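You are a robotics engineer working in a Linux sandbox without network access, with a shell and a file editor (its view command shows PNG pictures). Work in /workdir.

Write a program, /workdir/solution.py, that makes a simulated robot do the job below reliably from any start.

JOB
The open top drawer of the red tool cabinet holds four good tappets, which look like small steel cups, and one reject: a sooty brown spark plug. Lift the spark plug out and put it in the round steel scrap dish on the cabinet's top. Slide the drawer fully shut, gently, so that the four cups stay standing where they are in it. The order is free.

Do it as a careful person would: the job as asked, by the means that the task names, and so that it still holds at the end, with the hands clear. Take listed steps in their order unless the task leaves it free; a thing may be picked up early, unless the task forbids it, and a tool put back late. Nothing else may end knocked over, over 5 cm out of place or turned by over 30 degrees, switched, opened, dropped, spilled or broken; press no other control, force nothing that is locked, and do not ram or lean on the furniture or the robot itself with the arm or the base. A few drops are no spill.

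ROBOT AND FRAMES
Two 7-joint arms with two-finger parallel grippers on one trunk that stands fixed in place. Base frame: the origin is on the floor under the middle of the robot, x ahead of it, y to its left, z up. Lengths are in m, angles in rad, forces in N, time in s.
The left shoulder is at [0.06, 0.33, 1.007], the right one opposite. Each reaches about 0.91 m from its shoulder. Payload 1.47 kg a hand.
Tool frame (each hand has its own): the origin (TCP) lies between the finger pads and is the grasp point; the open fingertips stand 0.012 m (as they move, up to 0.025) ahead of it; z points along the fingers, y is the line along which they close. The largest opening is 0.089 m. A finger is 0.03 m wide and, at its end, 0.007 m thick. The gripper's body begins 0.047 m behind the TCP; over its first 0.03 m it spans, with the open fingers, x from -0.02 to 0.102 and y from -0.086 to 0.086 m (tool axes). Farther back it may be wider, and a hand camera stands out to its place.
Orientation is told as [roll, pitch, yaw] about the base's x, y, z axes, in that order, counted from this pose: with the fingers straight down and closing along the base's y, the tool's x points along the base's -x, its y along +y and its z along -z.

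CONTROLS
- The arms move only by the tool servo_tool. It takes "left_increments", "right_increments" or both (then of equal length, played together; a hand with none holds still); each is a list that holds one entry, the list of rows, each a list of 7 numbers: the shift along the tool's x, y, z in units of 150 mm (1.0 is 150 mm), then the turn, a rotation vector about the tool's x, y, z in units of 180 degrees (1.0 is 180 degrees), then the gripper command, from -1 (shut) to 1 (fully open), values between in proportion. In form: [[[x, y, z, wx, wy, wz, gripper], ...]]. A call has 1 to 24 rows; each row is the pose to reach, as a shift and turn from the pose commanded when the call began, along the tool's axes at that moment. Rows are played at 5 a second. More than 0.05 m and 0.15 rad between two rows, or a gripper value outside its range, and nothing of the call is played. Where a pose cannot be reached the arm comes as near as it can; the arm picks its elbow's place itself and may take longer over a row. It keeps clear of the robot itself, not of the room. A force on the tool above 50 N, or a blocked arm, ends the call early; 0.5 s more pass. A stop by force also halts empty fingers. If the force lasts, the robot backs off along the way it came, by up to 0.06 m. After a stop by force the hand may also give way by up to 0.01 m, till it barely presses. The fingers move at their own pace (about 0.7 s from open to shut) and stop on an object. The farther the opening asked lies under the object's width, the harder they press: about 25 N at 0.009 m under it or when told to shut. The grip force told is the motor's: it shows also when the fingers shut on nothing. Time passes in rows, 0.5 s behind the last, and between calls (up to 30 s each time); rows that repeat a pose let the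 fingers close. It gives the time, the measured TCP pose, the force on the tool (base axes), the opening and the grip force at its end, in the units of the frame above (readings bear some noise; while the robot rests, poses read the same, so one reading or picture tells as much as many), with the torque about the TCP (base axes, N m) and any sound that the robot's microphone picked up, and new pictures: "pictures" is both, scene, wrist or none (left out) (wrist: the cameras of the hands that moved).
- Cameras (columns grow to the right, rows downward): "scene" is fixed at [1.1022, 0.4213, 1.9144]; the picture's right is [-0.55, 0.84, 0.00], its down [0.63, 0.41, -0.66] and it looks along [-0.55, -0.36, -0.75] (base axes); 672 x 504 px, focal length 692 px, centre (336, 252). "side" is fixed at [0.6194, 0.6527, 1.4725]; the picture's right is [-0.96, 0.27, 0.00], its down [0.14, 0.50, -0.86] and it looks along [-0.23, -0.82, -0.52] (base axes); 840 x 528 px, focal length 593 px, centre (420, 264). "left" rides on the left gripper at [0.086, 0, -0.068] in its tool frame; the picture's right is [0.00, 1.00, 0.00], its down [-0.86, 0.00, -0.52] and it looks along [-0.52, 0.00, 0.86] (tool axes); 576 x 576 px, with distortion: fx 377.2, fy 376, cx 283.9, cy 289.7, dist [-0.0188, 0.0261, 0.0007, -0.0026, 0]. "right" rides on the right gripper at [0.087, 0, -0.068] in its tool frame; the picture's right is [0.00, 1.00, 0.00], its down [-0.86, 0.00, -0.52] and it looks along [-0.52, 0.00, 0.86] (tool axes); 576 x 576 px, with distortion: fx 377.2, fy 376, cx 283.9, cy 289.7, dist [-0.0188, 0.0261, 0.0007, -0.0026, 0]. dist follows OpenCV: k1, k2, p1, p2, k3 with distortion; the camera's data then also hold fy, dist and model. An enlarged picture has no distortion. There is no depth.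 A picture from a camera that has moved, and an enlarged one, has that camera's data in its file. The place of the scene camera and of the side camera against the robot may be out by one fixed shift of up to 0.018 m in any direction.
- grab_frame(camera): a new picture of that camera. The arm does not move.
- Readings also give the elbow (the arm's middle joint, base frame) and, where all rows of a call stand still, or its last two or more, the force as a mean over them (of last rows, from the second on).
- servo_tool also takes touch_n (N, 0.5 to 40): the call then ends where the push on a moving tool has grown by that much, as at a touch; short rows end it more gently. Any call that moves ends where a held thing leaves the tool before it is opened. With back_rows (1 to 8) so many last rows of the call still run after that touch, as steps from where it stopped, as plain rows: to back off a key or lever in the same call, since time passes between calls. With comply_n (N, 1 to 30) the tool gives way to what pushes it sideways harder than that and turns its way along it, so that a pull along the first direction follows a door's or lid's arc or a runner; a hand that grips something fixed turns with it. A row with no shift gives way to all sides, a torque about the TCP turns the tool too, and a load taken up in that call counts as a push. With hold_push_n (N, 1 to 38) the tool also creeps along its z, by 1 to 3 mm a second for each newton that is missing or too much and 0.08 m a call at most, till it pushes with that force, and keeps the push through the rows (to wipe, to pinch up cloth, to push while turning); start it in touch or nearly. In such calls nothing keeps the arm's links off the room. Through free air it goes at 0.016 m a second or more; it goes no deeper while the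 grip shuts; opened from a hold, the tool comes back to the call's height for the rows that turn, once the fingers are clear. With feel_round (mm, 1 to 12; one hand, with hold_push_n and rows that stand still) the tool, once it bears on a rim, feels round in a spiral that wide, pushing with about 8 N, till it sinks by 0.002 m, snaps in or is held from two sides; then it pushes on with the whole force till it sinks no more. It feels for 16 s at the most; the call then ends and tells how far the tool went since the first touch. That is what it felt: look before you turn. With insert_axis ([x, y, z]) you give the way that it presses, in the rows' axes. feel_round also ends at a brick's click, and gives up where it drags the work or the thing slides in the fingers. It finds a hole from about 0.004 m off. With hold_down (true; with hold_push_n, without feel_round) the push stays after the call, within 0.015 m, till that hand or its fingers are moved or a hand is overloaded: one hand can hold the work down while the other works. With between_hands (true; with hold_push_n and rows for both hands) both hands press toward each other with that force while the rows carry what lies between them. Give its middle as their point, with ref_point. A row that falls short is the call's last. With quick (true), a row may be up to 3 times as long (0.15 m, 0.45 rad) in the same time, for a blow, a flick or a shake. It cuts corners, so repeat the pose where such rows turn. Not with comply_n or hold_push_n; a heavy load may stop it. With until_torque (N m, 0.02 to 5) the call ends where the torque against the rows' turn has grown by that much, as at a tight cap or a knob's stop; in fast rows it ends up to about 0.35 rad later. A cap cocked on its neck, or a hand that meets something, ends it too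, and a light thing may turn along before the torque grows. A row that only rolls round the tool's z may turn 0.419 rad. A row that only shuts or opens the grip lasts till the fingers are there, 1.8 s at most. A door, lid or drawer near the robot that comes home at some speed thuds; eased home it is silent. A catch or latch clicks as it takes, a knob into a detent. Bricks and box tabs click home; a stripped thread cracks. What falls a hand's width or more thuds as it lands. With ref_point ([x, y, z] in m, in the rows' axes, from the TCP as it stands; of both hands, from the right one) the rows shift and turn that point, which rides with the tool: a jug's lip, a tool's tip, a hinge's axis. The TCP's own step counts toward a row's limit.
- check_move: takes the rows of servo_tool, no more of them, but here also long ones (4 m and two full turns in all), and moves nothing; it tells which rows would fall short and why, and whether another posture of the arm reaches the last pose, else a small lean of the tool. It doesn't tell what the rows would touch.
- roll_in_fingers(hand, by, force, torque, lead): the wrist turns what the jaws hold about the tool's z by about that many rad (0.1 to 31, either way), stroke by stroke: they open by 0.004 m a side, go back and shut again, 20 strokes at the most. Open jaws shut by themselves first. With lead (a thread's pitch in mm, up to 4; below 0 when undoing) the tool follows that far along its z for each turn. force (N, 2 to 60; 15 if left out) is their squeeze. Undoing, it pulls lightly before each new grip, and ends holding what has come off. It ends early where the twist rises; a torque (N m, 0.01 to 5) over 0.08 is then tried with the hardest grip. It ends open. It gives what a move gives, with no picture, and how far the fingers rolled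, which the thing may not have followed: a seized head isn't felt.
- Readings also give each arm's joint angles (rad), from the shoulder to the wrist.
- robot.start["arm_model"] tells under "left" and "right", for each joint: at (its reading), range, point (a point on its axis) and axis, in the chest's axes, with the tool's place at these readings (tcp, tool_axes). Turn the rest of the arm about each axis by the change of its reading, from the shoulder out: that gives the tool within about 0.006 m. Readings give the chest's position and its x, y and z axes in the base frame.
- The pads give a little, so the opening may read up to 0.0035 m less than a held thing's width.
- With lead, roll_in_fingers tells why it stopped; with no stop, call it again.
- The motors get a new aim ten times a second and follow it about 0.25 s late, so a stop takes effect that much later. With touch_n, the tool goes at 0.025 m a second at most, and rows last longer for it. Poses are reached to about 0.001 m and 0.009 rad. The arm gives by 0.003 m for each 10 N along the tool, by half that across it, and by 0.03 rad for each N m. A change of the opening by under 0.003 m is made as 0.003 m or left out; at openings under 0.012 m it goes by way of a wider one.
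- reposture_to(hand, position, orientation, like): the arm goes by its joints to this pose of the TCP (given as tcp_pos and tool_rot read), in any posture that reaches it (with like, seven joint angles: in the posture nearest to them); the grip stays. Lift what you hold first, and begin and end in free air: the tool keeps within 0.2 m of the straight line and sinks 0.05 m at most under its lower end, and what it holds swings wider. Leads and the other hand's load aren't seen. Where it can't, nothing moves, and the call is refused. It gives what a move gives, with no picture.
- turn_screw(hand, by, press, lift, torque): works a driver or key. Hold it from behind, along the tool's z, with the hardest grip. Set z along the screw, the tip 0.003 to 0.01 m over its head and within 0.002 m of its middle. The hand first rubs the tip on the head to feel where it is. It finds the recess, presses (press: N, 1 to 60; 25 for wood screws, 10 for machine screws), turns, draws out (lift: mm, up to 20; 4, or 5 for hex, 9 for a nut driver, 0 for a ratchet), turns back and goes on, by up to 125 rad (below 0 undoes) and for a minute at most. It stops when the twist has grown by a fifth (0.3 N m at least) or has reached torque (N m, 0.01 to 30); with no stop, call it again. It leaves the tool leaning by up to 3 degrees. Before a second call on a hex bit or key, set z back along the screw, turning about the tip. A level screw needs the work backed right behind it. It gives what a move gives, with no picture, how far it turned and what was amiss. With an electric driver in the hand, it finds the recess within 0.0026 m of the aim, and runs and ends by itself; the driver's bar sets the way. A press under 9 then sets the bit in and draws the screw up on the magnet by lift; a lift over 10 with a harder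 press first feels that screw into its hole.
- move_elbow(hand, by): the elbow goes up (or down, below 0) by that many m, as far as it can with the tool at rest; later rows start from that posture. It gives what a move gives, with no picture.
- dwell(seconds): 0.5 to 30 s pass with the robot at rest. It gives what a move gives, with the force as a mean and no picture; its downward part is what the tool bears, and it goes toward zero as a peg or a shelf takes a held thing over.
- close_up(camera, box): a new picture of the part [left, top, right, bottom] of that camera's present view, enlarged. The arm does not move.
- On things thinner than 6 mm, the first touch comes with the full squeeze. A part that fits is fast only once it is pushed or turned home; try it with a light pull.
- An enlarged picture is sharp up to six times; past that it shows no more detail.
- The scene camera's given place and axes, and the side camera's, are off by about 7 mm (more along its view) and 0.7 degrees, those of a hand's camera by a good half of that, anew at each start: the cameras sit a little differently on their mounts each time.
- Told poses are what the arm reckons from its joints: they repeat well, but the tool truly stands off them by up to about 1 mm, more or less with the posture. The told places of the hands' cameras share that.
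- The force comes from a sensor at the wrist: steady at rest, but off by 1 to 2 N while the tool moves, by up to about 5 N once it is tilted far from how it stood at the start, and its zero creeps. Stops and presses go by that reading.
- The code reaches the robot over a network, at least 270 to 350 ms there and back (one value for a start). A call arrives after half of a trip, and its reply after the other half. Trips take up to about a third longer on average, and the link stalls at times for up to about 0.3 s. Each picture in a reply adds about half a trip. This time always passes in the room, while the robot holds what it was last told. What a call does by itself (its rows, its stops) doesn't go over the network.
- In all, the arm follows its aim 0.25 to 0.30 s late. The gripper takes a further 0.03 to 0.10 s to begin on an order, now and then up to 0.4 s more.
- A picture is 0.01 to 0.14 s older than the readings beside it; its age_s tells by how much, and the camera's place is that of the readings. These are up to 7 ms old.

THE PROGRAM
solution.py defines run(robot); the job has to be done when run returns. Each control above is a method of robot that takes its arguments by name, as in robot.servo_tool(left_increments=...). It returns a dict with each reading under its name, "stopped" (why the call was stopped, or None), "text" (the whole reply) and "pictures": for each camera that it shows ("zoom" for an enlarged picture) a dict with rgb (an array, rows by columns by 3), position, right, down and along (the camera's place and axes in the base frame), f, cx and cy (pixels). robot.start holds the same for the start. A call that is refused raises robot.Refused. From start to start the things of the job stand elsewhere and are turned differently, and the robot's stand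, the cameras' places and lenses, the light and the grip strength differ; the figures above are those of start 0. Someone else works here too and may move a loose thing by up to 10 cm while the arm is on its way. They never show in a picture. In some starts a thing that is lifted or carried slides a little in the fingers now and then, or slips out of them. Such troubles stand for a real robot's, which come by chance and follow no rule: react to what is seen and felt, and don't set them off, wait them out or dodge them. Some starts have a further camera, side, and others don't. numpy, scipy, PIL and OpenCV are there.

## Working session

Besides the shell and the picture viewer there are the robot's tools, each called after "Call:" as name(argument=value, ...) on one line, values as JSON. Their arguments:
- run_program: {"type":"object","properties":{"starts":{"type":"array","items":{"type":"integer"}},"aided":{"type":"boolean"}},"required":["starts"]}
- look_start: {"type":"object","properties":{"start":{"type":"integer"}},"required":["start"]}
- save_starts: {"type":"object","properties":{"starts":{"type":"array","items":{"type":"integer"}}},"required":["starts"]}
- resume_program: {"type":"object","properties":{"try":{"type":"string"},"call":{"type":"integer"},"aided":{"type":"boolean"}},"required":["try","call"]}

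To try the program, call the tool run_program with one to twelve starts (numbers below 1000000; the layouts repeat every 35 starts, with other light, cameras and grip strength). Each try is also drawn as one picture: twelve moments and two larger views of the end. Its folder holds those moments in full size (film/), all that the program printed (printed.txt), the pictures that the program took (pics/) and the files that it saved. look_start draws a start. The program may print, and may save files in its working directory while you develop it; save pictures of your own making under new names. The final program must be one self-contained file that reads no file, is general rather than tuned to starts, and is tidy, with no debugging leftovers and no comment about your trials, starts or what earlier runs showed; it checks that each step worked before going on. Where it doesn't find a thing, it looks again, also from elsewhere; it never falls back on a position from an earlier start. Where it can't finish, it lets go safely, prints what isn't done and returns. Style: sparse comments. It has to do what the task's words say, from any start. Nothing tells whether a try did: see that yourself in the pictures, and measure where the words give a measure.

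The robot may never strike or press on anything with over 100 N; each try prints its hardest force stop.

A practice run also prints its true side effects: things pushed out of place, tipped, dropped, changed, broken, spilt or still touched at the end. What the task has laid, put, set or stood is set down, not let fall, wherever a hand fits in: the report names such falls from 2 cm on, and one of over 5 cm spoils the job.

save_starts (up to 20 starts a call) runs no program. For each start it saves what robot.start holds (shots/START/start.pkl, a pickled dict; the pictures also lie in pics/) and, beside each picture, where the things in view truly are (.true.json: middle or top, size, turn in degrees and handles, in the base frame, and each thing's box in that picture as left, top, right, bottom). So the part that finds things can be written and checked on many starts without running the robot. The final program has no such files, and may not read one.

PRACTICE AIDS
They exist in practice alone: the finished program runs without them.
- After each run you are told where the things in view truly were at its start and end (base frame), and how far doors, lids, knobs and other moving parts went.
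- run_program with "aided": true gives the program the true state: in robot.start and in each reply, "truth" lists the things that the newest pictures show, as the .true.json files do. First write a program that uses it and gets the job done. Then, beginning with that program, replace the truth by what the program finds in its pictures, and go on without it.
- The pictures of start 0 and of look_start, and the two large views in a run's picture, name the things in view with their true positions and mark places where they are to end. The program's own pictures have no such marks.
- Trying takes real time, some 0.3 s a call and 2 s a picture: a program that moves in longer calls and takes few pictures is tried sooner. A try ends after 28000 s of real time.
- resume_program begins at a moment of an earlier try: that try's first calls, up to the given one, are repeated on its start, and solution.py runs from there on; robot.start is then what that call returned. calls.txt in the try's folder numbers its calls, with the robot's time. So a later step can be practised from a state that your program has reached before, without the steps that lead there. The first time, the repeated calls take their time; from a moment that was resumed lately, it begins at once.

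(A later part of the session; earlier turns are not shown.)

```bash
        legs = [(0.004, 0.002), (length - 0.015, 0.005), (length + 0.012 * (opening == 0), 0.001)]
        for distance, step in legs:
            goal = contact.shifted(distance * way)
            if (goal.p - arm.pose.p) @ way > 0.001:
                stopped = arm.follow(arm.reach.path(arm.pose, goal, arm.twist, step / 2), step, touch=20)
                if stopped:
                    break
        done = (arm.pose.p - contact.p) @ way
        self.cups = [cup + done * way for cup in self.cups]
        self.cabinet = replace(self.cabinet, opening=max(0, self.cabinet.opening + done * (way @ self.cabinet.out)))
        arm.move(arm.pose.shifted(-0.025 * way), 0.005)
        self.rise(arm)
        self.look(arm)
        return bool(stopped)

    def shut_drawer(self):
        for _ in range(3):
            if self.slide(0) and self.cabinet.opening < 0.005:
                return
        raise Trouble(f"it stays {self.cabinet.opening:.3f} m open")


def run(robot):
    job = Job(robot)
    job.survey()
    job.scrap_plug()
    job.shut_drawer()
    for arm in job.arms:
        job.park(arm)
E
cat > build.sh <<'E'
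#!/bin/bash
cd /workdir; cat src/a_head.py src/b_see.py src/c_plan.py src/d_act.py > solution.py
for f in "$@"; do cat src/$f.py >> solution.py; done
E
chmod +x build.sh; ./build.sh
cat > tplan.py <<'E'
import time,sys,pickle,types
exec(open('src/a_head.py').read()+open('src/b_see.py').read()+open('src/c_plan.py').read()+open('src/d_act.py').read())
from truth import truth,frame
def true_cab(th):
    h,a,b=frame(th); d=th['top tool cabinet drawer'][0]['now']
    o=h-a*(d+.032)
    return Cabinet(o[0],o[1],np.arctan2(a[1],a[0]),d)
def desc(arm,q):
    tilt,tw=arm.reach.split(q.p,q.R)
    return 'tilt %2.0f tw %5.2f sl %.3f'%(np.degrees(np.linalg.norm(tilt)),tw,arm.reach.slack(q.p,q.R))
if __name__=='__main__':
  for i in map(int,sys.argv[1:]) if sys.argv[1:] else range(35):
    s=pickle.load(open(f'shots/{i}/start.pkl','rb')); th=truth(i); T=true_cab(th)
    t=time.time(); job=Job(types.SimpleNamespace(start=s)); job.survey(); t1=time.time()-t
    job.cabinet=T; job.dish=np.append(th['steel parts dish'][0]['centre'][:2],DISH_Z)
    plug=Plug(np.array(th['sooty spark plug'][0]['centre'])-PLUG_MIDDLE*T.out,T.out,'drawer',1)
    arm,g=job.choose_grasp(plug,job.arms); t2=time.time()-t
    ter=job.terrain()
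    r=plan_release(arm,ter,g,job.dish_spots(arm),DISH_FLOOR_Z)
    cu=T.local(job.clutter)
    line='%2d %s cups %d clut %s G %.1f %s w%.3f body %s'%(i,arm.name[0],len(job.cups),np.round([cu[0].min(),cu[0].max(),cu[1].min(),cu[1].max()],2) if len(cu[0]) else '-',g.cost,desc(arm,g.pose),g.width,np.round(g.body,3))
    if r: line+=' R %.1f %s fall %.3f slope %.2f'%(r[0],desc(arm,r[1]),(r[1].p+r[1].R@(g.body+PLUG_MIDDLE*g.axis))[2]-DISH_FLOOR_Z-PLUG_R,(r[1].R@g.axis)[2])
    for a in job.arms:
        p=plan_stroke(a,ter,job.terrain(0)); line+=' %s'%(p and '%.1f'%p[0])
    print(line,'%.1f %.1f'%(t1,t2))
E
python3 tplan.py
```

```text
 0 r cups 4 clut [-0.28 -0.1  -0.26 -0.06] G 0.2 tilt  0 tw  1.71 sl 0.068 w0.044 body [0.    0.    0.015] R 2.5 tilt  4 tw  1.55 sl 0.038 fall 0.009 slope 0.00 0.0 0.5 1.3 1.8
 1 r cups 4 clut [-0.28 -0.09 -0.27 -0.05] G 0.2 tilt  0 tw  1.64 sl 0.074 w0.044 body [0.    0.    0.015] R 2.5 tilt  4 tw  1.55 sl 0.037 fall 0.009 slope 0.00 0.0 0.7 1.2 1.7
 2 r cups 4 clut [-0.28 -0.12 -0.25 -0.05] G 0.2 tilt  0 tw  1.67 sl 0.317 w0.044 body [0.    0.    0.015] R 2.4 tilt  0 tw  1.55 sl 0.185 fall 0.009 slope 0.00 1.8 0.0 1.3 1.5
 3 r cups 4 clut [-0.28 -0.06 -0.26 -0.06] G 0.6 tilt  0 tw  1.70 sl 0.019 w0.044 body [0.    0.    0.015] R 3.0 tilt  8 tw  1.55 sl 0.027 fall 0.011 slope 0.00 0.0 0.7 1.3 1.9
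 4 r cups 4 clut [-0.27 -0.06 -0.27 -0.07] G 0.2 tilt  0 tw  1.64 sl 0.074 w0.044 body [0.    0.    0.015] R 2.9 tilt  8 tw  1.55 sl 0.030 fall 0.011 slope 0.00 0.0 0.7 1.4 2.0
 5 r cups 4 clut [-0.29 -0.1  -0.27 -0.05] G 0.2 tilt  0 tw  1.71 sl 0.068 w0.044 body [0.    0.    0.015] R 2.5 tilt  4 tw  1.55 sl 0.042 fall 0.009 slope 0.00 0.0 0.5 1.3 1.9
 6 l cups 3 clut [-0.25 -0.09 -0.21 -0.08] G 0.5 tilt  4 tw  2.64 sl 0.367 w0.044 body [0.005 0.    0.016] R 2.4 tilt  0 tw  2.61 sl 0.170 fall 0.009 slope 0.07 0.0 2.6 1.3 1.5
 7 r cups 4 clut [-0.38 -0.07 -0.27 -0.06] G 0.2 tilt  0 tw  1.79 sl 0.060 w0.044 body [0.    0.    0.015] R 2.4 tilt  0 tw  1.81 sl 0.064 fall 0.009 slope 0.00 0.2 0.5 1.3 1.8
 8 r cups 4 clut [-0.27 -0.09 -0.27 -0.05] G 0.2 tilt  0 tw  1.71 sl 0.068 w0.044 body [0.    0.    0.015] R 4.8 tilt 24 tw  1.55 sl 0.028 fall 0.017 slope 0.00 0.0 0.5 1.3 1.8Traceback (most recent call last):
  File "/workdir/tplan.py", line 19, in <module>
    r=plan_release(arm,ter,g,job.dish_spots(arm),DISH_FLOOR_Z)
                             ~~~~~~~~~~~~~~^^^^^
  File "<string>", line 940, in dish_spots
AttributeError: 'NoneType' object has no attribute 'reach'
```

```bash
cd /workdir && ls && cat build.sh && cat src/a_head.py
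```

```text
build.sh
geo.py
mont.py
my
pics
runs
shots
solution.py
src
start0
summ.py
t2.py
t3.py
t4.py
tplan.py
truth.py
tsee.py
xlib.py
#!/bin/bash
cd /workdir; cat src/a_head.py src/b_see.py src/c_plan.py src/d_act.py > solution.py
for f in "$@"; do cat src/$f.py >> solution.py; done
"""Put the spark plug from the tool cabinet's top drawer into the scrap dish and shut the drawer."""
import itertools
from dataclasses import dataclass, replace

import cv2
import numpy as np
from scipy import ndimage
from scipy.spatial.transform import Rotation

HANDS = ("left", "right")
UP = np.array([0.0, 0.0, 1.0])

# Cabinet frame: u points out of the front from the top's front edge, v along that edge, z is height.
DEPTH, HALF_WIDTH, RIM_WIDTH = 0.450, 0.335, 0.007
MAT_Z, RIM_Z = 0.960, 0.970
FLOOR_Z, SIDE_Z, SIDE_V, TRAVEL = 0.837, 0.912, 0.297, 0.375
PANEL_Z, PANEL_THICK, PANEL_V = 0.930, 0.016, 0.314
HANDLE_DEPTH, HANDLE_V = 0.034, 0.290
DISH_R, DISH_Z, DISH_FLOOR_R, DISH_FLOOR_Z = 0.074, 1.002, 0.062, 0.974
SCRAP_HEIGHT, CLUTTER_HEIGHT = 0.008, 0.08
CUP_R, CUP_Z = 0.018, 0.863

# Plug sections as (from, to, radius) along its axis, from the middle of the steel body to the thread.
INSULATOR, BODY, THREAD = (-0.044, -0.009, 0.0058), (-0.009, 0.009, 0.0105), (0.009, 0.029, 0.007)
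TERMINAL = (-0.053, -0.044, 0.003)
PLUG_R, PLUG_MIDDLE, HEXAGON, HEXAGON_WIDTH = 0.0105, -0.012, -0.005, 0.024

PAD_HALF, WIDE_OPEN = 0.0153, 0.089


class Trouble(Exception):
    """A step could not be done or did not work."""


def unit(v):
    return v / np.linalg.norm(v, axis=-1, keepdims=True)


def level(angle):
    return np.stack([np.cos(angle), np.sin(angle), np.zeros_like(angle, float)], -1)


def wrap(angle):
    return (angle + np.pi) % (2 * np.pi) - np.pi


def turn(vector):
    return Rotation.from_rotvec(vector).as_matrix()


def upright(heading):
    """The tool pointing down with its x axis, the camera's side, at this heading."""
    return turn(np.multiply.outer(heading, UP)) @ np.diag([1.0, -1.0, -1.0])


def angle_between(a, b):
    return Rotation.from_matrix(a.T @ b).magnitude()


def ramp(x, low, high):
    return np.clip((x - low) / (high - low), 0, 1)


def grid(*values):
    return np.array(list(itertools.product(*values)), float).T


def disc(radius):
    return cv2.getStructuringElement(cv2.MORPH_ELLIPSE, (2 * round(radius) + 1,) * 2)


@dataclass(frozen=True)
class Cabinet:
    x: float
    y: float
    yaw: float
    opening: float

    @property
    def out(self):
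        return level(self.yaw)

    @property
    def across(self):
        return level(self.yaw + np.pi / 2)

    def point(self, u, v, z):
        u, v, z = (np.asarray(c, float)[..., None] for c in (u, v, z))
        return [self.x, self.y, 0] + u * self.out + v * self.across + z * UP

    def local(self, points):
        d = points - np.array([self.x, self.y, 0])
        return d @ self.out, d @ self.across


@dataclass(frozen=True)
class Plug:
    body: np.ndarray
    axis: np.ndarray
    place: str
    score: float

    @property
    def middle(self):
        return self.body + PLUG_MIDDLE * self.axis


@dataclass(frozen=True)
class Pose:
    p: np.ndarray
    R: np.ndarray

    def shifted(self, by):
        return Pose(self.p + by, self.R)

    def near(self, other, distance, angle):
        return np.linalg.norm(self.p - other.p) < distance and angle_between(self.R, other.R) < angle


@dataclass(frozen=True)
class Grasp:
    """A pose for the hand, its opening on the way in, and where the plug then lies in the tool frame."""
    pose: Pose
    width: float
    body: np.ndarray
    axis: np.ndarray
    cost: float


# ---------------------------------------------------------------- shapes

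def box(xs, ys, zs, step=0.011):
    """Points on the faces of a box."""
    axes = [np.linspace(a, b, int(np.ceil(abs(b - a) / step)) + 1) for a, b in (xs, ys, zs)]
    points = np.stack(np.meshgrid(*axes), -1).reshape(-1, 3)
    return points[(np.isin(points[:, 0], xs) | np.isin(points[:, 1], ys) | np.isin(points[:, 2], zs))]


def fingertip(width):
    """How far the fingertips stand ahead of the TCP; they swing on an arc."""
    return float(np.interp(width, [0, 0.023, 0.045, 0.067, 0.089], [0.0245, 0.0245, 0.0228, 0.019, 0.012]))


def finger_parts(width):
    half, tip = width / 2, fingertip(width)
    elbow_y = np.interp(width, [0, 0.045, 0.089], [0.054, 0.072, 0.086])
    elbow_z = np.interp(width, [0, 0.045, 0.089], [-0.036, -0.049, -0.067])
    link = np.linspace([0, half + 0.014, tip - 0.040], [0, elbow_y, elbow_z + 0.005], 6)
    link = np.vstack([link + [x, 0, z] for x in (-0.01, 0, 0.01) for z in (0, -0.02)])
    parts = [box((-PAD_HALF, PAD_HALF), (half, half + 0.007), (tip - 0.04, tip), 0.008),
             box((-0.014, 0.014), (half + 0.004, half + 0.014), (tip - 0.07, tip - 0.008)), link]
    return parts + [p * [1, -1, 1] for p in parts]


def finger_outline(width):
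    """Points on the pads' outline as the hand camera sees it: (point, way along, way out) each."""
    half, tip, side = width / 2 + 0.0006, fingertip(width), PAD_HALF
    edges = [([side, half + 0.007, tip - 0.004], [side, half + 0.007, tip - 0.012], [0, 1, 0], 5),
             ([side - 0.0005, half + 0.0025, tip - 0.0005], [side - 0.0005, half + 0.005, tip - 0.0005], [1, 0, 1], 4),
             ([0.011, half, tip], [-0.011, half, tip], [0, -1, 0], 8),
             ([-side, half, tip - 0.005], [-side, half, tip - 0.032], [0, -1, 0], 8)]
    rows = np.array([[point, unit(np.subtract(b, a)), out]
                     for a, b, out, count in edges for point in np.linspace(a, b, count)])
    return np.vstack([rows, rows * [1, -1, 1]])


def hand_points(width, camera):
    """The outline of a hand in its tool frame."""
    housing = box((-0.038, 0.038), (-0.052, 0.052), (-0.19, -0.047), 0.016)
    housing[:, 0] *= np.interp(housing[:, 2], [-0.152, -0.047], [1, 0.66])
    pack = box((-0.057, -0.032), (-0.02, 0.02), (-0.12, -0.081))
    lens = box((-0.014, 0.014), (-0.014, 0.014), (-0.028, 0.003)) @ turn([0, -0.55, 0]).T + camera
    strut = np.linspace([0.036, 0, -0.115], camera + [0, 0, -0.015], 7)
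    return np.vstack(finger_parts(width) + [housing, pack, lens, strut])


def plug_points(body, axis):
    side = unit(np.cross(axis, [0.3, 0.9, 0.1]))
    ring = np.array([turn(axis * a) @ side for a in np.arange(8) * np.pi / 4])
    return np.vstack([body + s * axis + radius * ring for start, end, radius in (TERMINAL, INSULATOR, BODY, THREAD)
                      for s in np.linspace(start, end, 3)])
```

```bash
cd /workdir && cat src/b_see.py
```

```text
# ---------------------------------------------------------------- seeing

class View:
    """A picture with its camera; hand tells whose camera it is, if it is not a fixed one."""

    def __init__(self, picture, hand=None):
        self.cam, self.hand = picture, hand
        self.position = np.asarray(picture["position"], float)
        self.axes = np.array([picture[k] for k in ("right", "down", "along")], float)
        self.log = np.log(cv2.GaussianBlur(np.float32(picture["rgb"]), (0, 0), 0.6) + 10)
        r, g, b = cv2.split(self.log)
        self.red = ramp(r - g - 0.8 * np.maximum(g - b, 0), 0.2, 0.65).astype(np.float32)
        self.grey = (r + g + b) / 3
        self.free = np.ones(r.shape, np.float32)

    def hide(self, parts):
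        for part in parts:
            ahead = part[(part - self.position) @ self.axes[2] > 0.02]
            if len(ahead) > 2:
                cv2.fillConvexPoly(self.free, cv2.convexHull(np.int32(self.pixels(ahead, lens=False))), 0)
        self.free = cv2.erode(self.free, disc(6))

    def pixels(self, points, lens=True):
        d = (points - self.position) @ self.axes.T
        depth = np.maximum(d[..., 2], 1e-3)
        x, y = d[..., 0] / depth, d[..., 1] / depth
        if lens and "dist" in self.cam:
            k1, k2, p1, p2, k3 = self.cam["dist"]
            x, y = np.clip(x, -1.2, 1.2), np.clip(y, -1.2, 1.2)
            r2 = x * x + y * y
            gain = 1 + np.clip(r2 * (k1 + r2 * (k2 + r2 * k3)), -0.15, 0.3)
            x, y = (x * gain + 2 * p1 * x * y + p2 * (r2 + 2 * x * x),
                    y * gain + 2 * p2 * x * y + p1 * (r2 + 2 * y * y))
        f = self.cam["f"]
        uv = np.stack([f * x + self.cam["cx"], self.cam.get("fy", f) * y + self.cam["cy"]], -1)
        return np.where(d[..., 2:] > 1e-3, np.clip(uv, -9999, 9999), -9999)

    def sample(self, image, points):
        """The image's values at a 2-D array of points, and which of them are in view."""
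        uv = np.float32(self.pixels(points) - 0.5)
        seen = cv2.remap(self.free, uv, None, cv2.INTER_LINEAR) > 0.99
        return cv2.remap(image, uv, None, cv2.INTER_LINEAR, borderMode=cv2.BORDER_REPLICATE), seen


class Mount:
    """How far a hand camera sits from its told place, measured on the outline of the fingers."""
    SHIFTS = grid(*[np.arange(-0.011, 0.0111, 0.001)] * 2, np.arange(-0.022, 0.0221, 0.002)).T
    FINE = grid(*[np.arange(-0.0012, 0.00121, 0.0003)] * 2, np.arange(-0.003, 0.0031, 0.0005)).T

    def __init__(self):
        self.shift, self.shots = np.zeros(3), []
        self.votes = -0.002 * np.sum((self.SHIFTS / [0.003, 0.003, 0.006]) ** 2, axis=1)

    def learn(self, view, pose, width):
        points, along, outward = np.moveaxis(finger_outline(width) @ pose.R.T, 1, 0)
        points = points + pose.p - view.position
        here = view.pixels(view.position + points)
        normal = unit(view.pixels(view.position + points + 0.001 * along) - here)[:, ::-1] * [1, -1]
        normal *= np.sign(np.sum(normal * (view.pixels(view.position + points + 0.001 * outward) - here), 1))[:, None]
        self.shots.append((view, points, normal))
        self.votes += self.contrast(*self.shots[-1], self.SHIFTS, 2.5)
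        shifts = self.SHIFTS[np.argmax(self.votes)] + self.FINE
        self.shift = shifts[np.argmax(sum(self.contrast(*shot, shifts, 1.2) for shot in self.shots))]

    @staticmethod
    def contrast(view, points, normal, shifts, blur):
        uv = np.float32(view.pixels(view.position + points - (shifts @ view.axes)[:, None]) - 0.5)
        gy, gx = np.gradient(cv2.GaussianBlur(view.log, (0, 0), blur) * blur, axis=(0, 1))
        rise = sum(cv2.remap(g, uv, None, cv2.INTER_LINEAR) * n[:, None] for g, n in zip((gx, gy), normal.T))
        rise = np.maximum(rise.max(-1), 0)
        return (rise / (rise + 0.08)).mean(1)


def plane(cabinet, us, vs, z, step):
    u, v = np.meshgrid(np.arange(*us, step), np.arange(*vs, step))
    return cabinet.point(u, v, z)


def patch(cabinet, centre, half, z, step):
    u, v = cabinet.local(centre)
    return plane(cabinet, (u - half, u + half), (v - half, v + half), z, step)


def correlate(image, kernel):
    return cv2.filter2D(np.float32(image), -1, np.float32(kernel), borderType=cv2.BORDER_CONSTANT)


def best_cell(score):
    return np.unravel_index(np.argmax(score), score.shape)


def drawer_evidence(views, cabinet):
    """The most likely opening, by the red panel with the bright handle ahead of it."""
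    step = 0.002
    strip = plane(cabinet, (-0.04, TRAVEL + 0.08), (-0.27, 0.27), PANEL_Z, step)[::5]
    total = np.zeros(strip.shape[1])
    for view in views:
        red, seen = view.sample(view.red, strip)
        grey, _ = view.sample(view.grey, strip)
        bright = ramp(grey - np.median(view.grey), 0, 0.4) * (1 - red)
        panel = np.roll(ndimage.uniform_filter1d(red * seen, 5, axis=1), 4, axis=1)
        handle = np.roll(ndimage.uniform_filter1d(bright * seen, 11, axis=1), -7, axis=1)
        line = (panel * handle).mean(0)
        total += ndimage.gaussian_filter1d(line, 2) if view.hand else 1.5 * ndimage.gaussian_filter1d(line, 7)
    k = np.argmax(total[10:-20]) + 10
    return total[k], -0.04 + k * step


def find_cabinet(views):
    """Search the room for the top: a red frame round a dark mat, with the drawer on one long side."""
    step = 0.008
    room = plane(Cabinet(0, 0, 0, 0), (-0.6, 1.6), (-1.5, 1.5), RIM_Z, step)
    rim, mat = np.zeros((2,) + room.shape[:2], np.float32)
    for view in views:
        red, seen = view.sample(cv2.dilate(view.red, disc(2)), room)
        colour, _ = view.sample(view.log, room)
        plain = (np.ptp(colour, axis=-1) < 0.3) & (colour.mean(-1) < np.log(115))
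        rim += cv2.GaussianBlur(cv2.dilate(red * seen, disc(1 if view.hand else 2)), (0, 0), 1)
        mat += seen * (plain - 0.5 - 2 * red)
    k = np.arange(-54, 55) * step
    x, y = np.meshgrid(k, k)
    guesses = []
    for yaw in np.radians(np.arange(0, 180, 2.0)):
        u, v = x * np.cos(yaw) + y * np.sin(yaw), y * np.cos(yaw) - x * np.sin(yaw)
        inside = np.minimum(DEPTH / 2 - abs(u), HALF_WIDTH - abs(v))
        frame, middle = np.maximum(0, 1 - abs(inside - 0.004) / step), inside > 0.035
        score = correlate(rim, frame / frame.sum()) + 0.7 * correlate(mat, middle / middle.sum())
        cell = best_cell(score)
        guesses.append((score[cell], yaw, room[cell]))
    score, yaw, centre = max(guesses, key=lambda g: g[0])
    options = []
    for front in (yaw, yaw + np.pi):
        cabinet = Cabinet(*(centre + level(front) * DEPTH / 2)[:2], front, 0)
        evidence, opening = drawer_evidence(views, cabinet)
        options.append((evidence, replace(cabinet, opening=opening)))
    evidence, cabinet = max(options, key=lambda o: o[0])
    if score < 0.5 or evidence < 0.08:
        return None
    for span in (0.03, 0.015, 0.008):
        cabinet, _ = fit_cabinet(views, cabinet, span)
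    return cabinet


def red_edges(cabinet, eye):
    """Lines where the red paint ends as seen from the eye: (u, v, z, normal, belongs to the drawer)."""
    eye = np.array(cabinet.local(eye))
    long, short = np.arange(-0.31, 0.311, 0.01), np.arange(-DEPTH + 0.02, -0.019, 0.01)
    for normal, offset in (((1, 0), 0), ((-1, 0), DEPTH), ((0, 1), HALF_WIDTH), ((0, -1), HALF_WIDTH)):
        normal = np.array(normal)
        within = eye @ normal < offset - RIM_WIDTH
        lines = [(offset - RIM_WIDTH, MAT_Z if within else RIM_Z, -normal)]
        if within:
            lines.append((offset, RIM_Z, normal))
        for distance, z, facing in lines:
            u, v = (distance * normal[0] + 0 * long, long) if normal[0] else (short, distance * normal[1] + 0 * short)
            yield u, v, z, facing, False
    along = long[abs(long) < HANDLE_V - 0.015]
    if cabinet.opening > 0.03 or eye[0] > 0:
        yield cabinet.opening + 0 * along, along, PANEL_Z - 0.002, np.array([1, 0]), True
    if cabinet.opening > 0.08 and eye[0] > cabinet.opening:
        yield cabinet.opening - PANEL_THICK + 0 * along, along, PANEL_Z, np.array([-1, 0]), True


def fit_cabinet(views, cabinet, span):
    """Refine the pose and the opening on the red edges; also tell how many drawer points agree."""
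    offsets = np.arange(-span - 0.003, span + 0.003, 0.0005)
    rows, errors, weights = [], [], []
    for view in views:
        for u, v, z, (nu, nv), drawer in red_edges(cabinet, view.position):
            points = cabinet.point(u[:, None] + nu * offsets, v[:, None] + nv * offsets, z)
            red, seen = view.sample(view.red, points)
            drop = -ndimage.gaussian_filter1d(red, 3, axis=1, order=1)
            k = np.argmax(drop, axis=1)
            good = seen.all(1) & (drop.max(1) > 0.03) & (abs(offsets[k]) < span)
            rows.append(np.stack([nu + 0 * u, nv + 0 * u, nv * u - nu * v, nu * drawer + 0 * u], 1)[good])
            errors.append(offsets[k][good])
            distance = np.linalg.norm(points[good, 0] - view.position, axis=1)
            weights.append((1 if view.hand else 0.05) / (0.3 + distance) ** 2)
    rows, errors, weights = np.vstack(rows), np.concatenate(errors), np.concatenate(weights)
    change = np.zeros(4)
    for scale in np.geomspace(span, 0.004, 6):
        w = weights / (1 + ((errors - rows @ change) / scale) ** 2)
        prior = np.diag([2, 2, 0.3, 2])
        change = np.linalg.solve(rows.T * w @ rows + prior, rows.T * w @ errors)
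    agreeing = np.sum((rows[:, 3] != 0) & (abs(errors - rows @ change) < 0.003))
    x, y, _ = cabinet.point(change[0], change[1], 0)
    return Cabinet(x, y, cabinet.yaw + change[2], cabinet.opening + change[3]), agreeing


def ring_score(view, points, radius, step, visible=True):
    """For each point, how much of a circle round it is an edge from bright to dark."""
    grey, seen = view.sample(view.grey, points)
    seen = cv2.erode(np.uint8(seen & visible), disc(2))
    grey = cv2.GaussianBlur(grey, (0, 0), 1.2)
    gy, gx = np.gradient(grey)
    size = np.hypot(gx, gy) + 0.03
    k = np.arange(-round(radius / step) - 3, round(radius / step) + 4)
    x, y = np.meshgrid(k, k)
    r = np.hypot(x, y) + 1e-6
    ring = np.exp(-0.5 * (r - radius / step) ** 2)
    ring /= ring.sum()
    edge = -correlate(gx / size * seen, ring * x / r) - correlate(gy / size * seen, ring * y / r)
    return edge / np.maximum(correlate(seen, ring), 0.55)


def find_dish(view, cabinet):
    step = 0.002
    points = plane(cabinet, (-DEPTH - 0.06, 0.06), (-HALF_WIDTH - 0.06, HALF_WIDTH + 0.06), DISH_Z, step)
    score = ring_score(view, points, DISH_R, step)
    u, v = cabinet.local(points)
    score[(u > -0.02) | (u < 0.02 - DEPTH) | (abs(v) > HALF_WIDTH - 0.02)] = 0
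    cell = best_cell(score)
    return points[cell], score[cell]


def find_clutter(views, cabinet, dish):
    """Points of the top that other things stand on."""
    points = plane(cabinet, (0.03 - DEPTH, -0.03), (0.03 - HALF_WIDTH, HALF_WIDTH - 0.03), MAT_Z + 0.035, 0.004)
    away = np.linalg.norm((points - dish)[..., :2], axis=-1) > DISH_R + 0.05
    covered, bare = np.zeros((2,) + away.shape)
    for view in views:
        colour, seen = view.sample(view.log, points)
        red, _ = view.sample(view.red, points)
        u, v = cabinet.local(points + (points - view.position) * 0.035 / (view.position[2] - points[..., 2:]))
        seen &= away & (abs(u + DEPTH / 2) < DEPTH / 2 - 0.03) & (abs(v) < HALF_WIDTH - 0.03)
        if seen.sum() > 300:
            odd = ((colour - np.percentile(colour[seen], 35, axis=0)).max(-1) > 0.5) & (red < 0.3) & seen
            odd = cv2.dilate(cv2.morphologyEx(np.uint8(odd), cv2.MORPH_OPEN, disc(1)), disc(5)) > 0
            covered += odd * (2 if view.hand else 1)
            bare += seen & ~odd
    return points[(covered >= 2) & (bare == 0)]


def open_to(view, cabinet, points):
    """Which points of the drawer are not hidden from the view by the cabinet."""
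    rise = (view.position - points) / (view.position[2] - points[..., 2:])
    u_rim, _ = cabinet.local(points + rise * (RIM_Z - points[..., 2:]))
    u_panel, _ = cabinet.local(points + rise * (PANEL_Z - points[..., 2:]))
    _, v_side = cabinet.local(points + rise * (SIDE_Z - points[..., 2:]))
    return (u_rim > 0) & (u_panel > 0) & (u_panel < cabinet.opening - PANEL_THICK) & (abs(v_side) < SIDE_V + 0.01)


def find_cups(view, cabinet):
    step = 0.001
    points = plane(cabinet, (-0.06, cabinet.opening + 0.01), (-PANEL_V, PANEL_V), CUP_Z, step)
    score = ring_score(view, points, CUP_R, step, open_to(view, cabinet, points))
    peaks = (score > 0.4) & (score == cv2.dilate(score, disc(25)))
    return list(points[peaks])


def plug_kernels(angle, step):
    k = np.arange(-round(0.056 / step), round(0.056 / step) + 1) * step
    x, y = np.meshgrid(k, k)
    s, t = x * np.cos(angle) + y * np.sin(angle), abs(y * np.cos(angle) - x * np.sin(angle))

    def section(start, end, radius):
        return ramp(np.minimum(np.minimum(s - start, end - s), radius - t), -step / 2, step / 2)

    body, insulator, thread = section(*BODY), section(*INSULATOR), section(*THREAD)
    around = section(-0.05, 0.02, 0.018) - section(-0.046, -0.008, 0.008) - section(-0.011, 0.011, 0.013)
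    return [m / m.sum() for m in (body, insulator, thread, np.maximum(around, 0))]


def match_plug(view, cabinet, points, allowed, step):
    """The best match of a rusty body between a cream insulator and a dark thread: (body, axis, score)."""
    colour, seen = view.sample(view.log, points)
    seen &= allowed
    if seen.sum() < 500:
        return None
    colour = colour - np.median(colour[seen], axis=0)
    r, g, b = cv2.split(colour)
    rust = ramp(r - g, 0.12, 0.35) * ramp(g - b - 0.25 * (r - g), 0, 0.1) * seen
    cream = ramp(np.minimum(r - b, 1.6 * (g - b)), 0.05, 0.2) * (1 - ramp(r - g, 0.3, 0.5)) * seen
    seeds = cv2.blur(np.float32(rust), (round(0.014 / step),) * 2)
    cells = np.argwhere((seeds > 0.2) & (seeds == cv2.dilate(seeds, disc(0.008 / step))))
    cells = sorted(cells, key=lambda c: -seeds[tuple(c)])[:8]
    pad, reach = round(0.056 / step), round(0.007 / step)
    shine = ramp(g - np.median(g[seen]), 0.1, 0.6) * seen
    layers = [np.pad(np.float32(m), pad + reach) for m in (rust, cream, shine, np.maximum(rust, cream))]

    def attempt(cell, angle):
        size = 2 * (pad + reach) + 1
        rusty, creamy, shiny, warm = (m[cell[0]:cell[0] + size, cell[1]:cell[1] + size] for m in layers)
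        body, insulator, thread, around = np.float32(plug_kernels(angle, step))

        def mean(image, kernel):
            return cv2.matchTemplate(image, kernel, cv2.TM_CCORR)

        score = (np.sqrt(np.maximum(mean(rusty, body) * mean(creamy, insulator), 0))
                 - mean(warm, around) - 0.3 * mean(np.maximum(warm, shiny), thread))
        shift = best_cell(score)
        return score[shift], angle, tuple(np.clip(cell + shift - reach, 0, np.array(seen.shape) - 1))

    tries = [attempt(cell, angle) for cell in cells for angle in np.radians(np.arange(0, 360, 12.0))]
    if not tries:
        return None
    _, angle, cell = max(tries)
    score, angle, cell = max(attempt(np.array(cell), angle + a) for a in np.radians(np.arange(-9, 10, 1.5)))
    return points[cell], level(cabinet.yaw + angle), score


def find_plug(view, cabinet, place, dish):
    step = 0.001
    if place == "drawer":
        points = plane(cabinet, (-0.15, cabinet.opening), (-PANEL_V, PANEL_V), FLOOR_Z + PLUG_R, step)
        allowed = open_to(view, cabinet, points)
    elif place == "dish":
        points = patch(cabinet, dish, 0.09, DISH_FLOOR_Z + PLUG_R + 0.002, step)
        allowed = np.linalg.norm((points - dish)[..., :2], axis=-1) < DISH_R - 0.006
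    else:
        points = plane(cabinet, (-DEPTH, 0), (-HALF_WIDTH, HALF_WIDTH), MAT_Z + PLUG_R, step)
        allowed = np.linalg.norm((points - dish)[..., :2], axis=-1) > DISH_R
    match = match_plug(view, cabinet, points, allowed, step)
    return match and Plug(match[0], match[1], place, match[2])
```

```bash
cd /workdir && cat src/c_plan.py
```

```text
# ---------------------------------------------------------------- planning

SUPPORT = {"drawer": FLOOR_Z, "top": MAT_Z, "dish": DISH_FLOOR_Z}
TIGHT, FAIR, ROOMY = 0.004, 0.008, 0.014


class Terrain:
    """The heights of all that a hand may meet, widened sideways by a margin."""
    STEP, CORNER = 0.002, np.array([-0.52, -0.46])

    def __init__(self, cabinet, dish, cups, clutter):
        self.cabinet = cabinet
        u, v = np.meshgrid(np.arange(self.CORNER[0], 0.5, self.STEP), np.arange(self.CORNER[1], 0.46, self.STEP))
        opening, side = cabinet.opening, abs(v)
        height = np.zeros(u.shape, np.float32)
        height[(u < HANDLE_DEPTH) & (side < HALF_WIDTH)] = FLOOR_Z
        height[(u < opening) & (side < PANEL_V)] = SIDE_Z
        height[(u < opening) & (side < SIDE_V)] = FLOOR_Z
        height[(u > opening - PANEL_THICK - 0.005) & (u < opening + HANDLE_DEPTH) & (side < PANEL_V)] = PANEL_Z
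        height[(u < 0) & (side < HALF_WIDTH)] = RIM_Z
        height[(u < -RIM_WIDTH) & (u > RIM_WIDTH - DEPTH) & (side < HALF_WIDTH - RIM_WIDTH)] = MAT_Z
        height[u < -DEPTH] = 3  # the wall behind

        def distance(point):
            pu, pv = cabinet.local(point)
            return np.hypot(u - pu, v - pv)

        for cup in cups:
            height = np.maximum(height, CUP_Z * (distance(cup) < CUP_R + 0.001))
        if len(clutter):
            height[self.cells(clutter)] = MAT_Z + CLUTTER_HEIGHT
        r = distance(dish)
        bowl = np.interp(r, [DISH_FLOOR_R + 0.002, DISH_R - 0.003], [DISH_FLOOR_Z + SCRAP_HEIGHT, DISH_Z])
        height = np.float32(np.where(r < DISH_R + 0.002, bowl, height))
        self.maps = {margin: cv2.dilate(height, disc(margin / self.STEP)) for margin in (TIGHT, FAIR, ROOMY)}

    def cells(self, points):
        u, v = self.cabinet.local(points)
        return (np.clip(np.rint((v - self.CORNER[1]) / self.STEP).astype(int), 0, 459),
                np.clip(np.rint((u - self.CORNER[0]) / self.STEP).astype(int), 0, 509))

    def gap(self, positions, rotations, points, margin):
        """How far each pose of the tool could sink before one of its points touches."""
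        gaps = []
        for k in range(0, len(positions), 200):
            placed = positions[k:k + 200, None] + points @ np.swapaxes(rotations[k:k + 200], 1, 2)
            gaps.append((placed[..., 2] - self.maps[margin][self.cells(placed)]).min(1))
        return np.concatenate(gaps) if gaps else np.zeros(0)

    def clear(self, path, points, margin, gap=0.0):
        return self.gap(np.array([q.p for q in path]), np.array([q.R for q in path]), points, margin).min() > gap


class Reach:
    """What one arm can reach. Twist is the camera side's heading, counted from away from the shoulder."""
    SPARE, TWIST, NEAR = 0.008, 2.9, 0.26

    def __init__(self, model, chest):
        joints, tcp, tool = (np.array(model[k]) for k in ("point", "tcp", "tool_axes"))
        self.shoulder = chest + joints[1]
        self.length = np.linalg.norm(joints[3] - joints[1]) + np.linalg.norm(joints[5] - joints[3])
        self.back = (tcp - joints[5]) @ tool[:, 2]
        self.aside = np.linalg.norm(np.cross(tcp - joints[5], tool[:, 2]))
        self.twist_sign = -np.sign(model["axis"][6] @ tool[:, 2])

    def bearing(self, p):
        return np.arctan2(p[..., 1] - self.shoulder[1], p[..., 0] - self.shoulder[0])

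    def radius(self, p):
        return np.linalg.norm((p - self.shoulder)[..., :2], axis=-1)

    def slack(self, p, R):
        d = p - self.back * R[..., 2] - self.shoulder
        axial, radial = np.sum(d * R[..., 2], -1), np.linalg.norm(np.cross(d, R[..., 2]), axis=-1)
        return self.length - np.hypot(axial, radial - self.aside)

    def split(self, p, R):
        """The tool's tilt from straight down, as a rotation vector, and its twist."""
        axis = np.cross(-UP, R[..., 2])
        sine = np.linalg.norm(axis, axis=-1, keepdims=True)
        tilt = axis * np.arctan2(sine, -R[..., 2, 2:]) / np.maximum(sine, 1e-9)
        flat = turn(-tilt) @ R
        return tilt, wrap(np.arctan2(flat[..., 1, 0], flat[..., 0, 0]) - self.bearing(p))

    def cost(self, p, R):
        slack, twist = self.slack(p, R), abs(self.split(p, R)[1])
        possible = (slack > self.SPARE) & (twist < np.pi - 0.02) & (self.radius(p) > self.NEAR)
        return np.where(possible, ramp(slack, 0.03, 0) + 2 * ramp(twist, self.TWIST - 0.2, np.pi), np.inf)

    def stretched(self, pose):
        """The pose with the fingers leaning outward as far as it takes to reach it."""
        leans = np.radians(np.arange(0, 70, 0.5))
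        R = turn(np.outer(leans, level(self.bearing(pose.p) - np.pi / 2))) @ pose.R
        reached = self.slack(pose.p, R) >= self.SPARE - 0.002
        if not reached.any():
            raise Trouble("a place is out of reach")
        return Pose(pose.p, R[np.argmax(reached)])

    def path(self, start, goal, twist=None, fine=0.004):
        """Close poses along a straight line, turning the way round that the last joint allows."""
        (tilt0, twist0), (tilt1, twist1) = self.split(start.p, start.R), self.split(goal.p, goal.R)
        if twist is not None:
            twist0 = twist + wrap(twist0 - twist)
        if abs(wrap(twist1 - twist0)) < 0.4 and abs(twist0 + wrap(twist1 - twist0)) < np.pi + 0.2:
            twist1 = twist0 + wrap(twist1 - twist0)
        angle = abs(twist1 - twist0) + np.linalg.norm(tilt1 - tilt0)
        poses = []
        for k in np.linspace(0, 1, 2 + int(max(np.linalg.norm(goal.p - start.p), angle / 5) / fine)):
            p = start.p + k * (goal.p - start.p)
            least = min(self.NEAR, self.radius(start.p), self.radius(goal.p))
            p = p + level(self.bearing(p)) * max(0, least - self.radius(p))
            R = turn(tilt0 + k * (tilt1 - tilt0)) @ upright(self.bearing(p) + twist0 + k * (twist1 - twist0))
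            poses.append(self.stretched(Pose(p, R)))
        return poses


def plan_grasps(arm, terrain, plug):
    """Ways to take the plug across its axis, the best first."""
    flip, skew, lean, roll, offset, width = grid(
        (0, np.pi), np.radians([0, -12, 12, -24, 24]), np.radians(np.arange(-24, 25, 4)),
        np.radians(np.arange(-12, 13, 4)), (0, -0.005, 0.005, -0.009, 0.009, -0.022, 0.024), (0.044, 0.034))
    heading = np.arctan2(plug.axis[1], plug.axis[0]) + flip + skew
    R = upright(heading) @ Rotation.from_euler("YX", np.stack([lean, roll], 1)).as_matrix()
    tip = fingertip(HEXAGON_WIDTH)
    corner = PAD_HALF * abs(R[:, 2, 0]) + (width / 2 + 0.007) * abs(R[:, 2, 1]) - tip * R[:, 2, 2]
    depth = (PLUG_R - 0.001 - corner - offset * R[:, 2, 0]) / R[:, 2, 2]
    held = np.stack([offset, 0 * offset, depth], 1)
    hexagon = plug.body + HEXAGON * plug.axis
    hexagon[2] = SUPPORT[plug.place] + PLUG_R
    p = hexagon - np.einsum("nij,nj->ni", R, held)
    thin = abs(offset) > PAD_HALF
    bite = tip - depth + np.where(thin, abs(offset * R[:, 2, 0]) * np.sign(offset * R[:, 2, 0]), 0)
    cost = ((0.0095 - np.minimum(bite, 0.0095)) / 0.002 + (offset / 0.009) ** 2 * np.where(thin, 0.7, 0.8)
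            + abs(skew) * 8 + 0.7 * (width < 0.04) + arm.reach.cost(p, R))
    cost[bite < 0.0045] = np.inf
    grasps, counts = [], {}
    order = np.argsort(cost)[:min(3000, np.isfinite(cost).sum())]
    for opening in np.unique(width):
        chosen, points = order[width[order] == opening], arm.points(opening)
        for margin, price in ((TIGHT, np.inf), (FAIR, 2.5), (ROOMY, 1)):
            chosen = chosen[np.isfinite(cost[chosen])]
            cost[chosen[terrain.gap(p[chosen], R[chosen], points, margin) < 0]] += price
    for k in order[np.argsort(cost[order])]:
        kind = (flip[k], round(lean[k] / np.radians(8)), np.sign(roll[k]))
        if not np.isfinite(cost[k]) or len(grasps) == 8:
            break
        counts[kind] = counts.get(kind, 0) + 1
        if kind in (g[0] for g in grasps) or counts[kind] > 4:
            continue
        axis = np.array([R[k, :, 0] @ plug.axis, 0, R[k, :, 2] @ plug.axis])
        grasp = Grasp(Pose(p[k], R[k]), width[k], held[k] - HEXAGON * unit(axis), unit(axis), cost[k])
        if can_lift(arm, terrain, grasp):
            grasps.append((kind, grasp))
    return [grasp for _, grasp in grasps]


def can_lift(arm, terrain, grasp):
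    top = grasp.pose.shifted(UP * (DISH_Z + 0.04 - grasp.pose.p[2]))
    try:
        path = arm.reach.path(grasp.pose, top, fine=0.012)
    except Trouble:
        return False
    return terrain.clear(path, np.vstack([arm.points(grasp.width), plug_points(grasp.body, grasp.axis)]), TIGHT, -0.001)


def plan_release(arm, terrain, grasp, spots, support):
    """The pose that lays the plug lowest at one of the spots (point, cost): (cost, pose), or None."""
    twist, outward, sideways = grid(np.radians(np.arange(-165, 166, 15)), np.radians(np.arange(-8, 57, 4)),
                                    np.radians(np.arange(-16, 17, 4)))
    points = np.vstack([arm.points(HEXAGON_WIDTH + 0.014), plug_points(grasp.body, grasp.axis)])
    middle = grasp.body + PLUG_MIDDLE * grasp.axis
    best = None
    for spot, price in spots:
        bearing = arm.reach.bearing(spot)
        tilt = np.outer(outward, level(bearing - np.pi / 2)) + np.outer(sideways, level(bearing))
        R = turn(tilt) @ upright(bearing + twist)
        p = np.append(spot[:2], support + PLUG_R + 0.01) - R @ middle
        slope = abs((R @ grasp.axis)[:, 2])
        swing = abs(twist - arm.reach.split(grasp.pose.p, grasp.pose.R)[1])
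        cost = price + 0.25 * swing + np.linalg.norm(tilt, axis=1) + 2 * slope
        guess = cost + arm.reach.cost(p, R) + 8 * slope
        k = np.argsort(guess)[:min(300, np.sum(np.isfinite(guess)))]
        if not len(k):
            continue
        p, R, cost = p[k], R[k], cost[k]
        p[:, 2] += 0.0015 - terrain.gap(p, R, points, FAIR)
        fall = (p + R @ middle)[:, 2] - support - PLUG_R
        cost = np.where(fall < 0.035, cost + fall / 0.004 + 2 * (fall > 0.018) + arm.reach.cost(p, R), np.inf)
        k = np.argmin(cost)
        if np.isfinite(cost[k]) and (best is None or cost[k] < best[0]):
            best = cost[k], Pose(p[k], R[k])
    return best


def plan_stroke(arm, before, after):
    """Where the shut fingers meet the drawer to slide it from one terrain to the other: (cost, pose), or None."""
    cabinet = before.cabinet
    way = np.sign(after.cabinet.opening - cabinet.opening)
    stroke = (after.cabinet.opening - cabinet.opening) * cabinet.out
    v, skew, lean, roll = grid(np.arange(-0.2, 0.21, 0.05), np.radians([0, -20, 20, -40, 40]),
                               np.radians([0, 10, 20, 30]) * (way < 0), np.radians([0, -15, 15, -30, 30]))
    R = turn(np.outer(lean, cabinet.across) + np.outer(roll, cabinet.out)) @ upright(cabinet.yaw + skew)
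    pads = np.vstack(finger_parts(0)[::3]) @ np.swapaxes(R, 1, 2)
    z = PANEL_Z - 0.021 - pads[..., 2].min(1)
    lead = np.where(pads[..., 2] + z[:, None] < PANEL_Z, way * pads @ cabinet.out, -1).max(1)
    face = cabinet.opening + (HANDLE_DEPTH if way < 0 else -PANEL_THICK - 0.005)
    p = cabinet.point(face - way * lead, v, z)
    off = -way * (FAIR + 0.006) * cabinet.out
    cost = (5 * abs(v) + 2 * abs(skew) + 3 * abs(roll) + 2 * abs(lean - np.radians(10))
            + arm.reach.cost(p + 2 * off, R) + arm.reach.cost(p + stroke - off, R))
    for terrain, at in ((before, p + off), (before, p + 2 * off), (after, p + stroke + off)):
        cost[terrain.gap(at, R, arm.points(0), FAIR) < 0.004] = np.inf
    k = np.argmin(cost)
    return (cost[k], Pose(p[k], R[k])) if np.isfinite(cost[k]) else None
```

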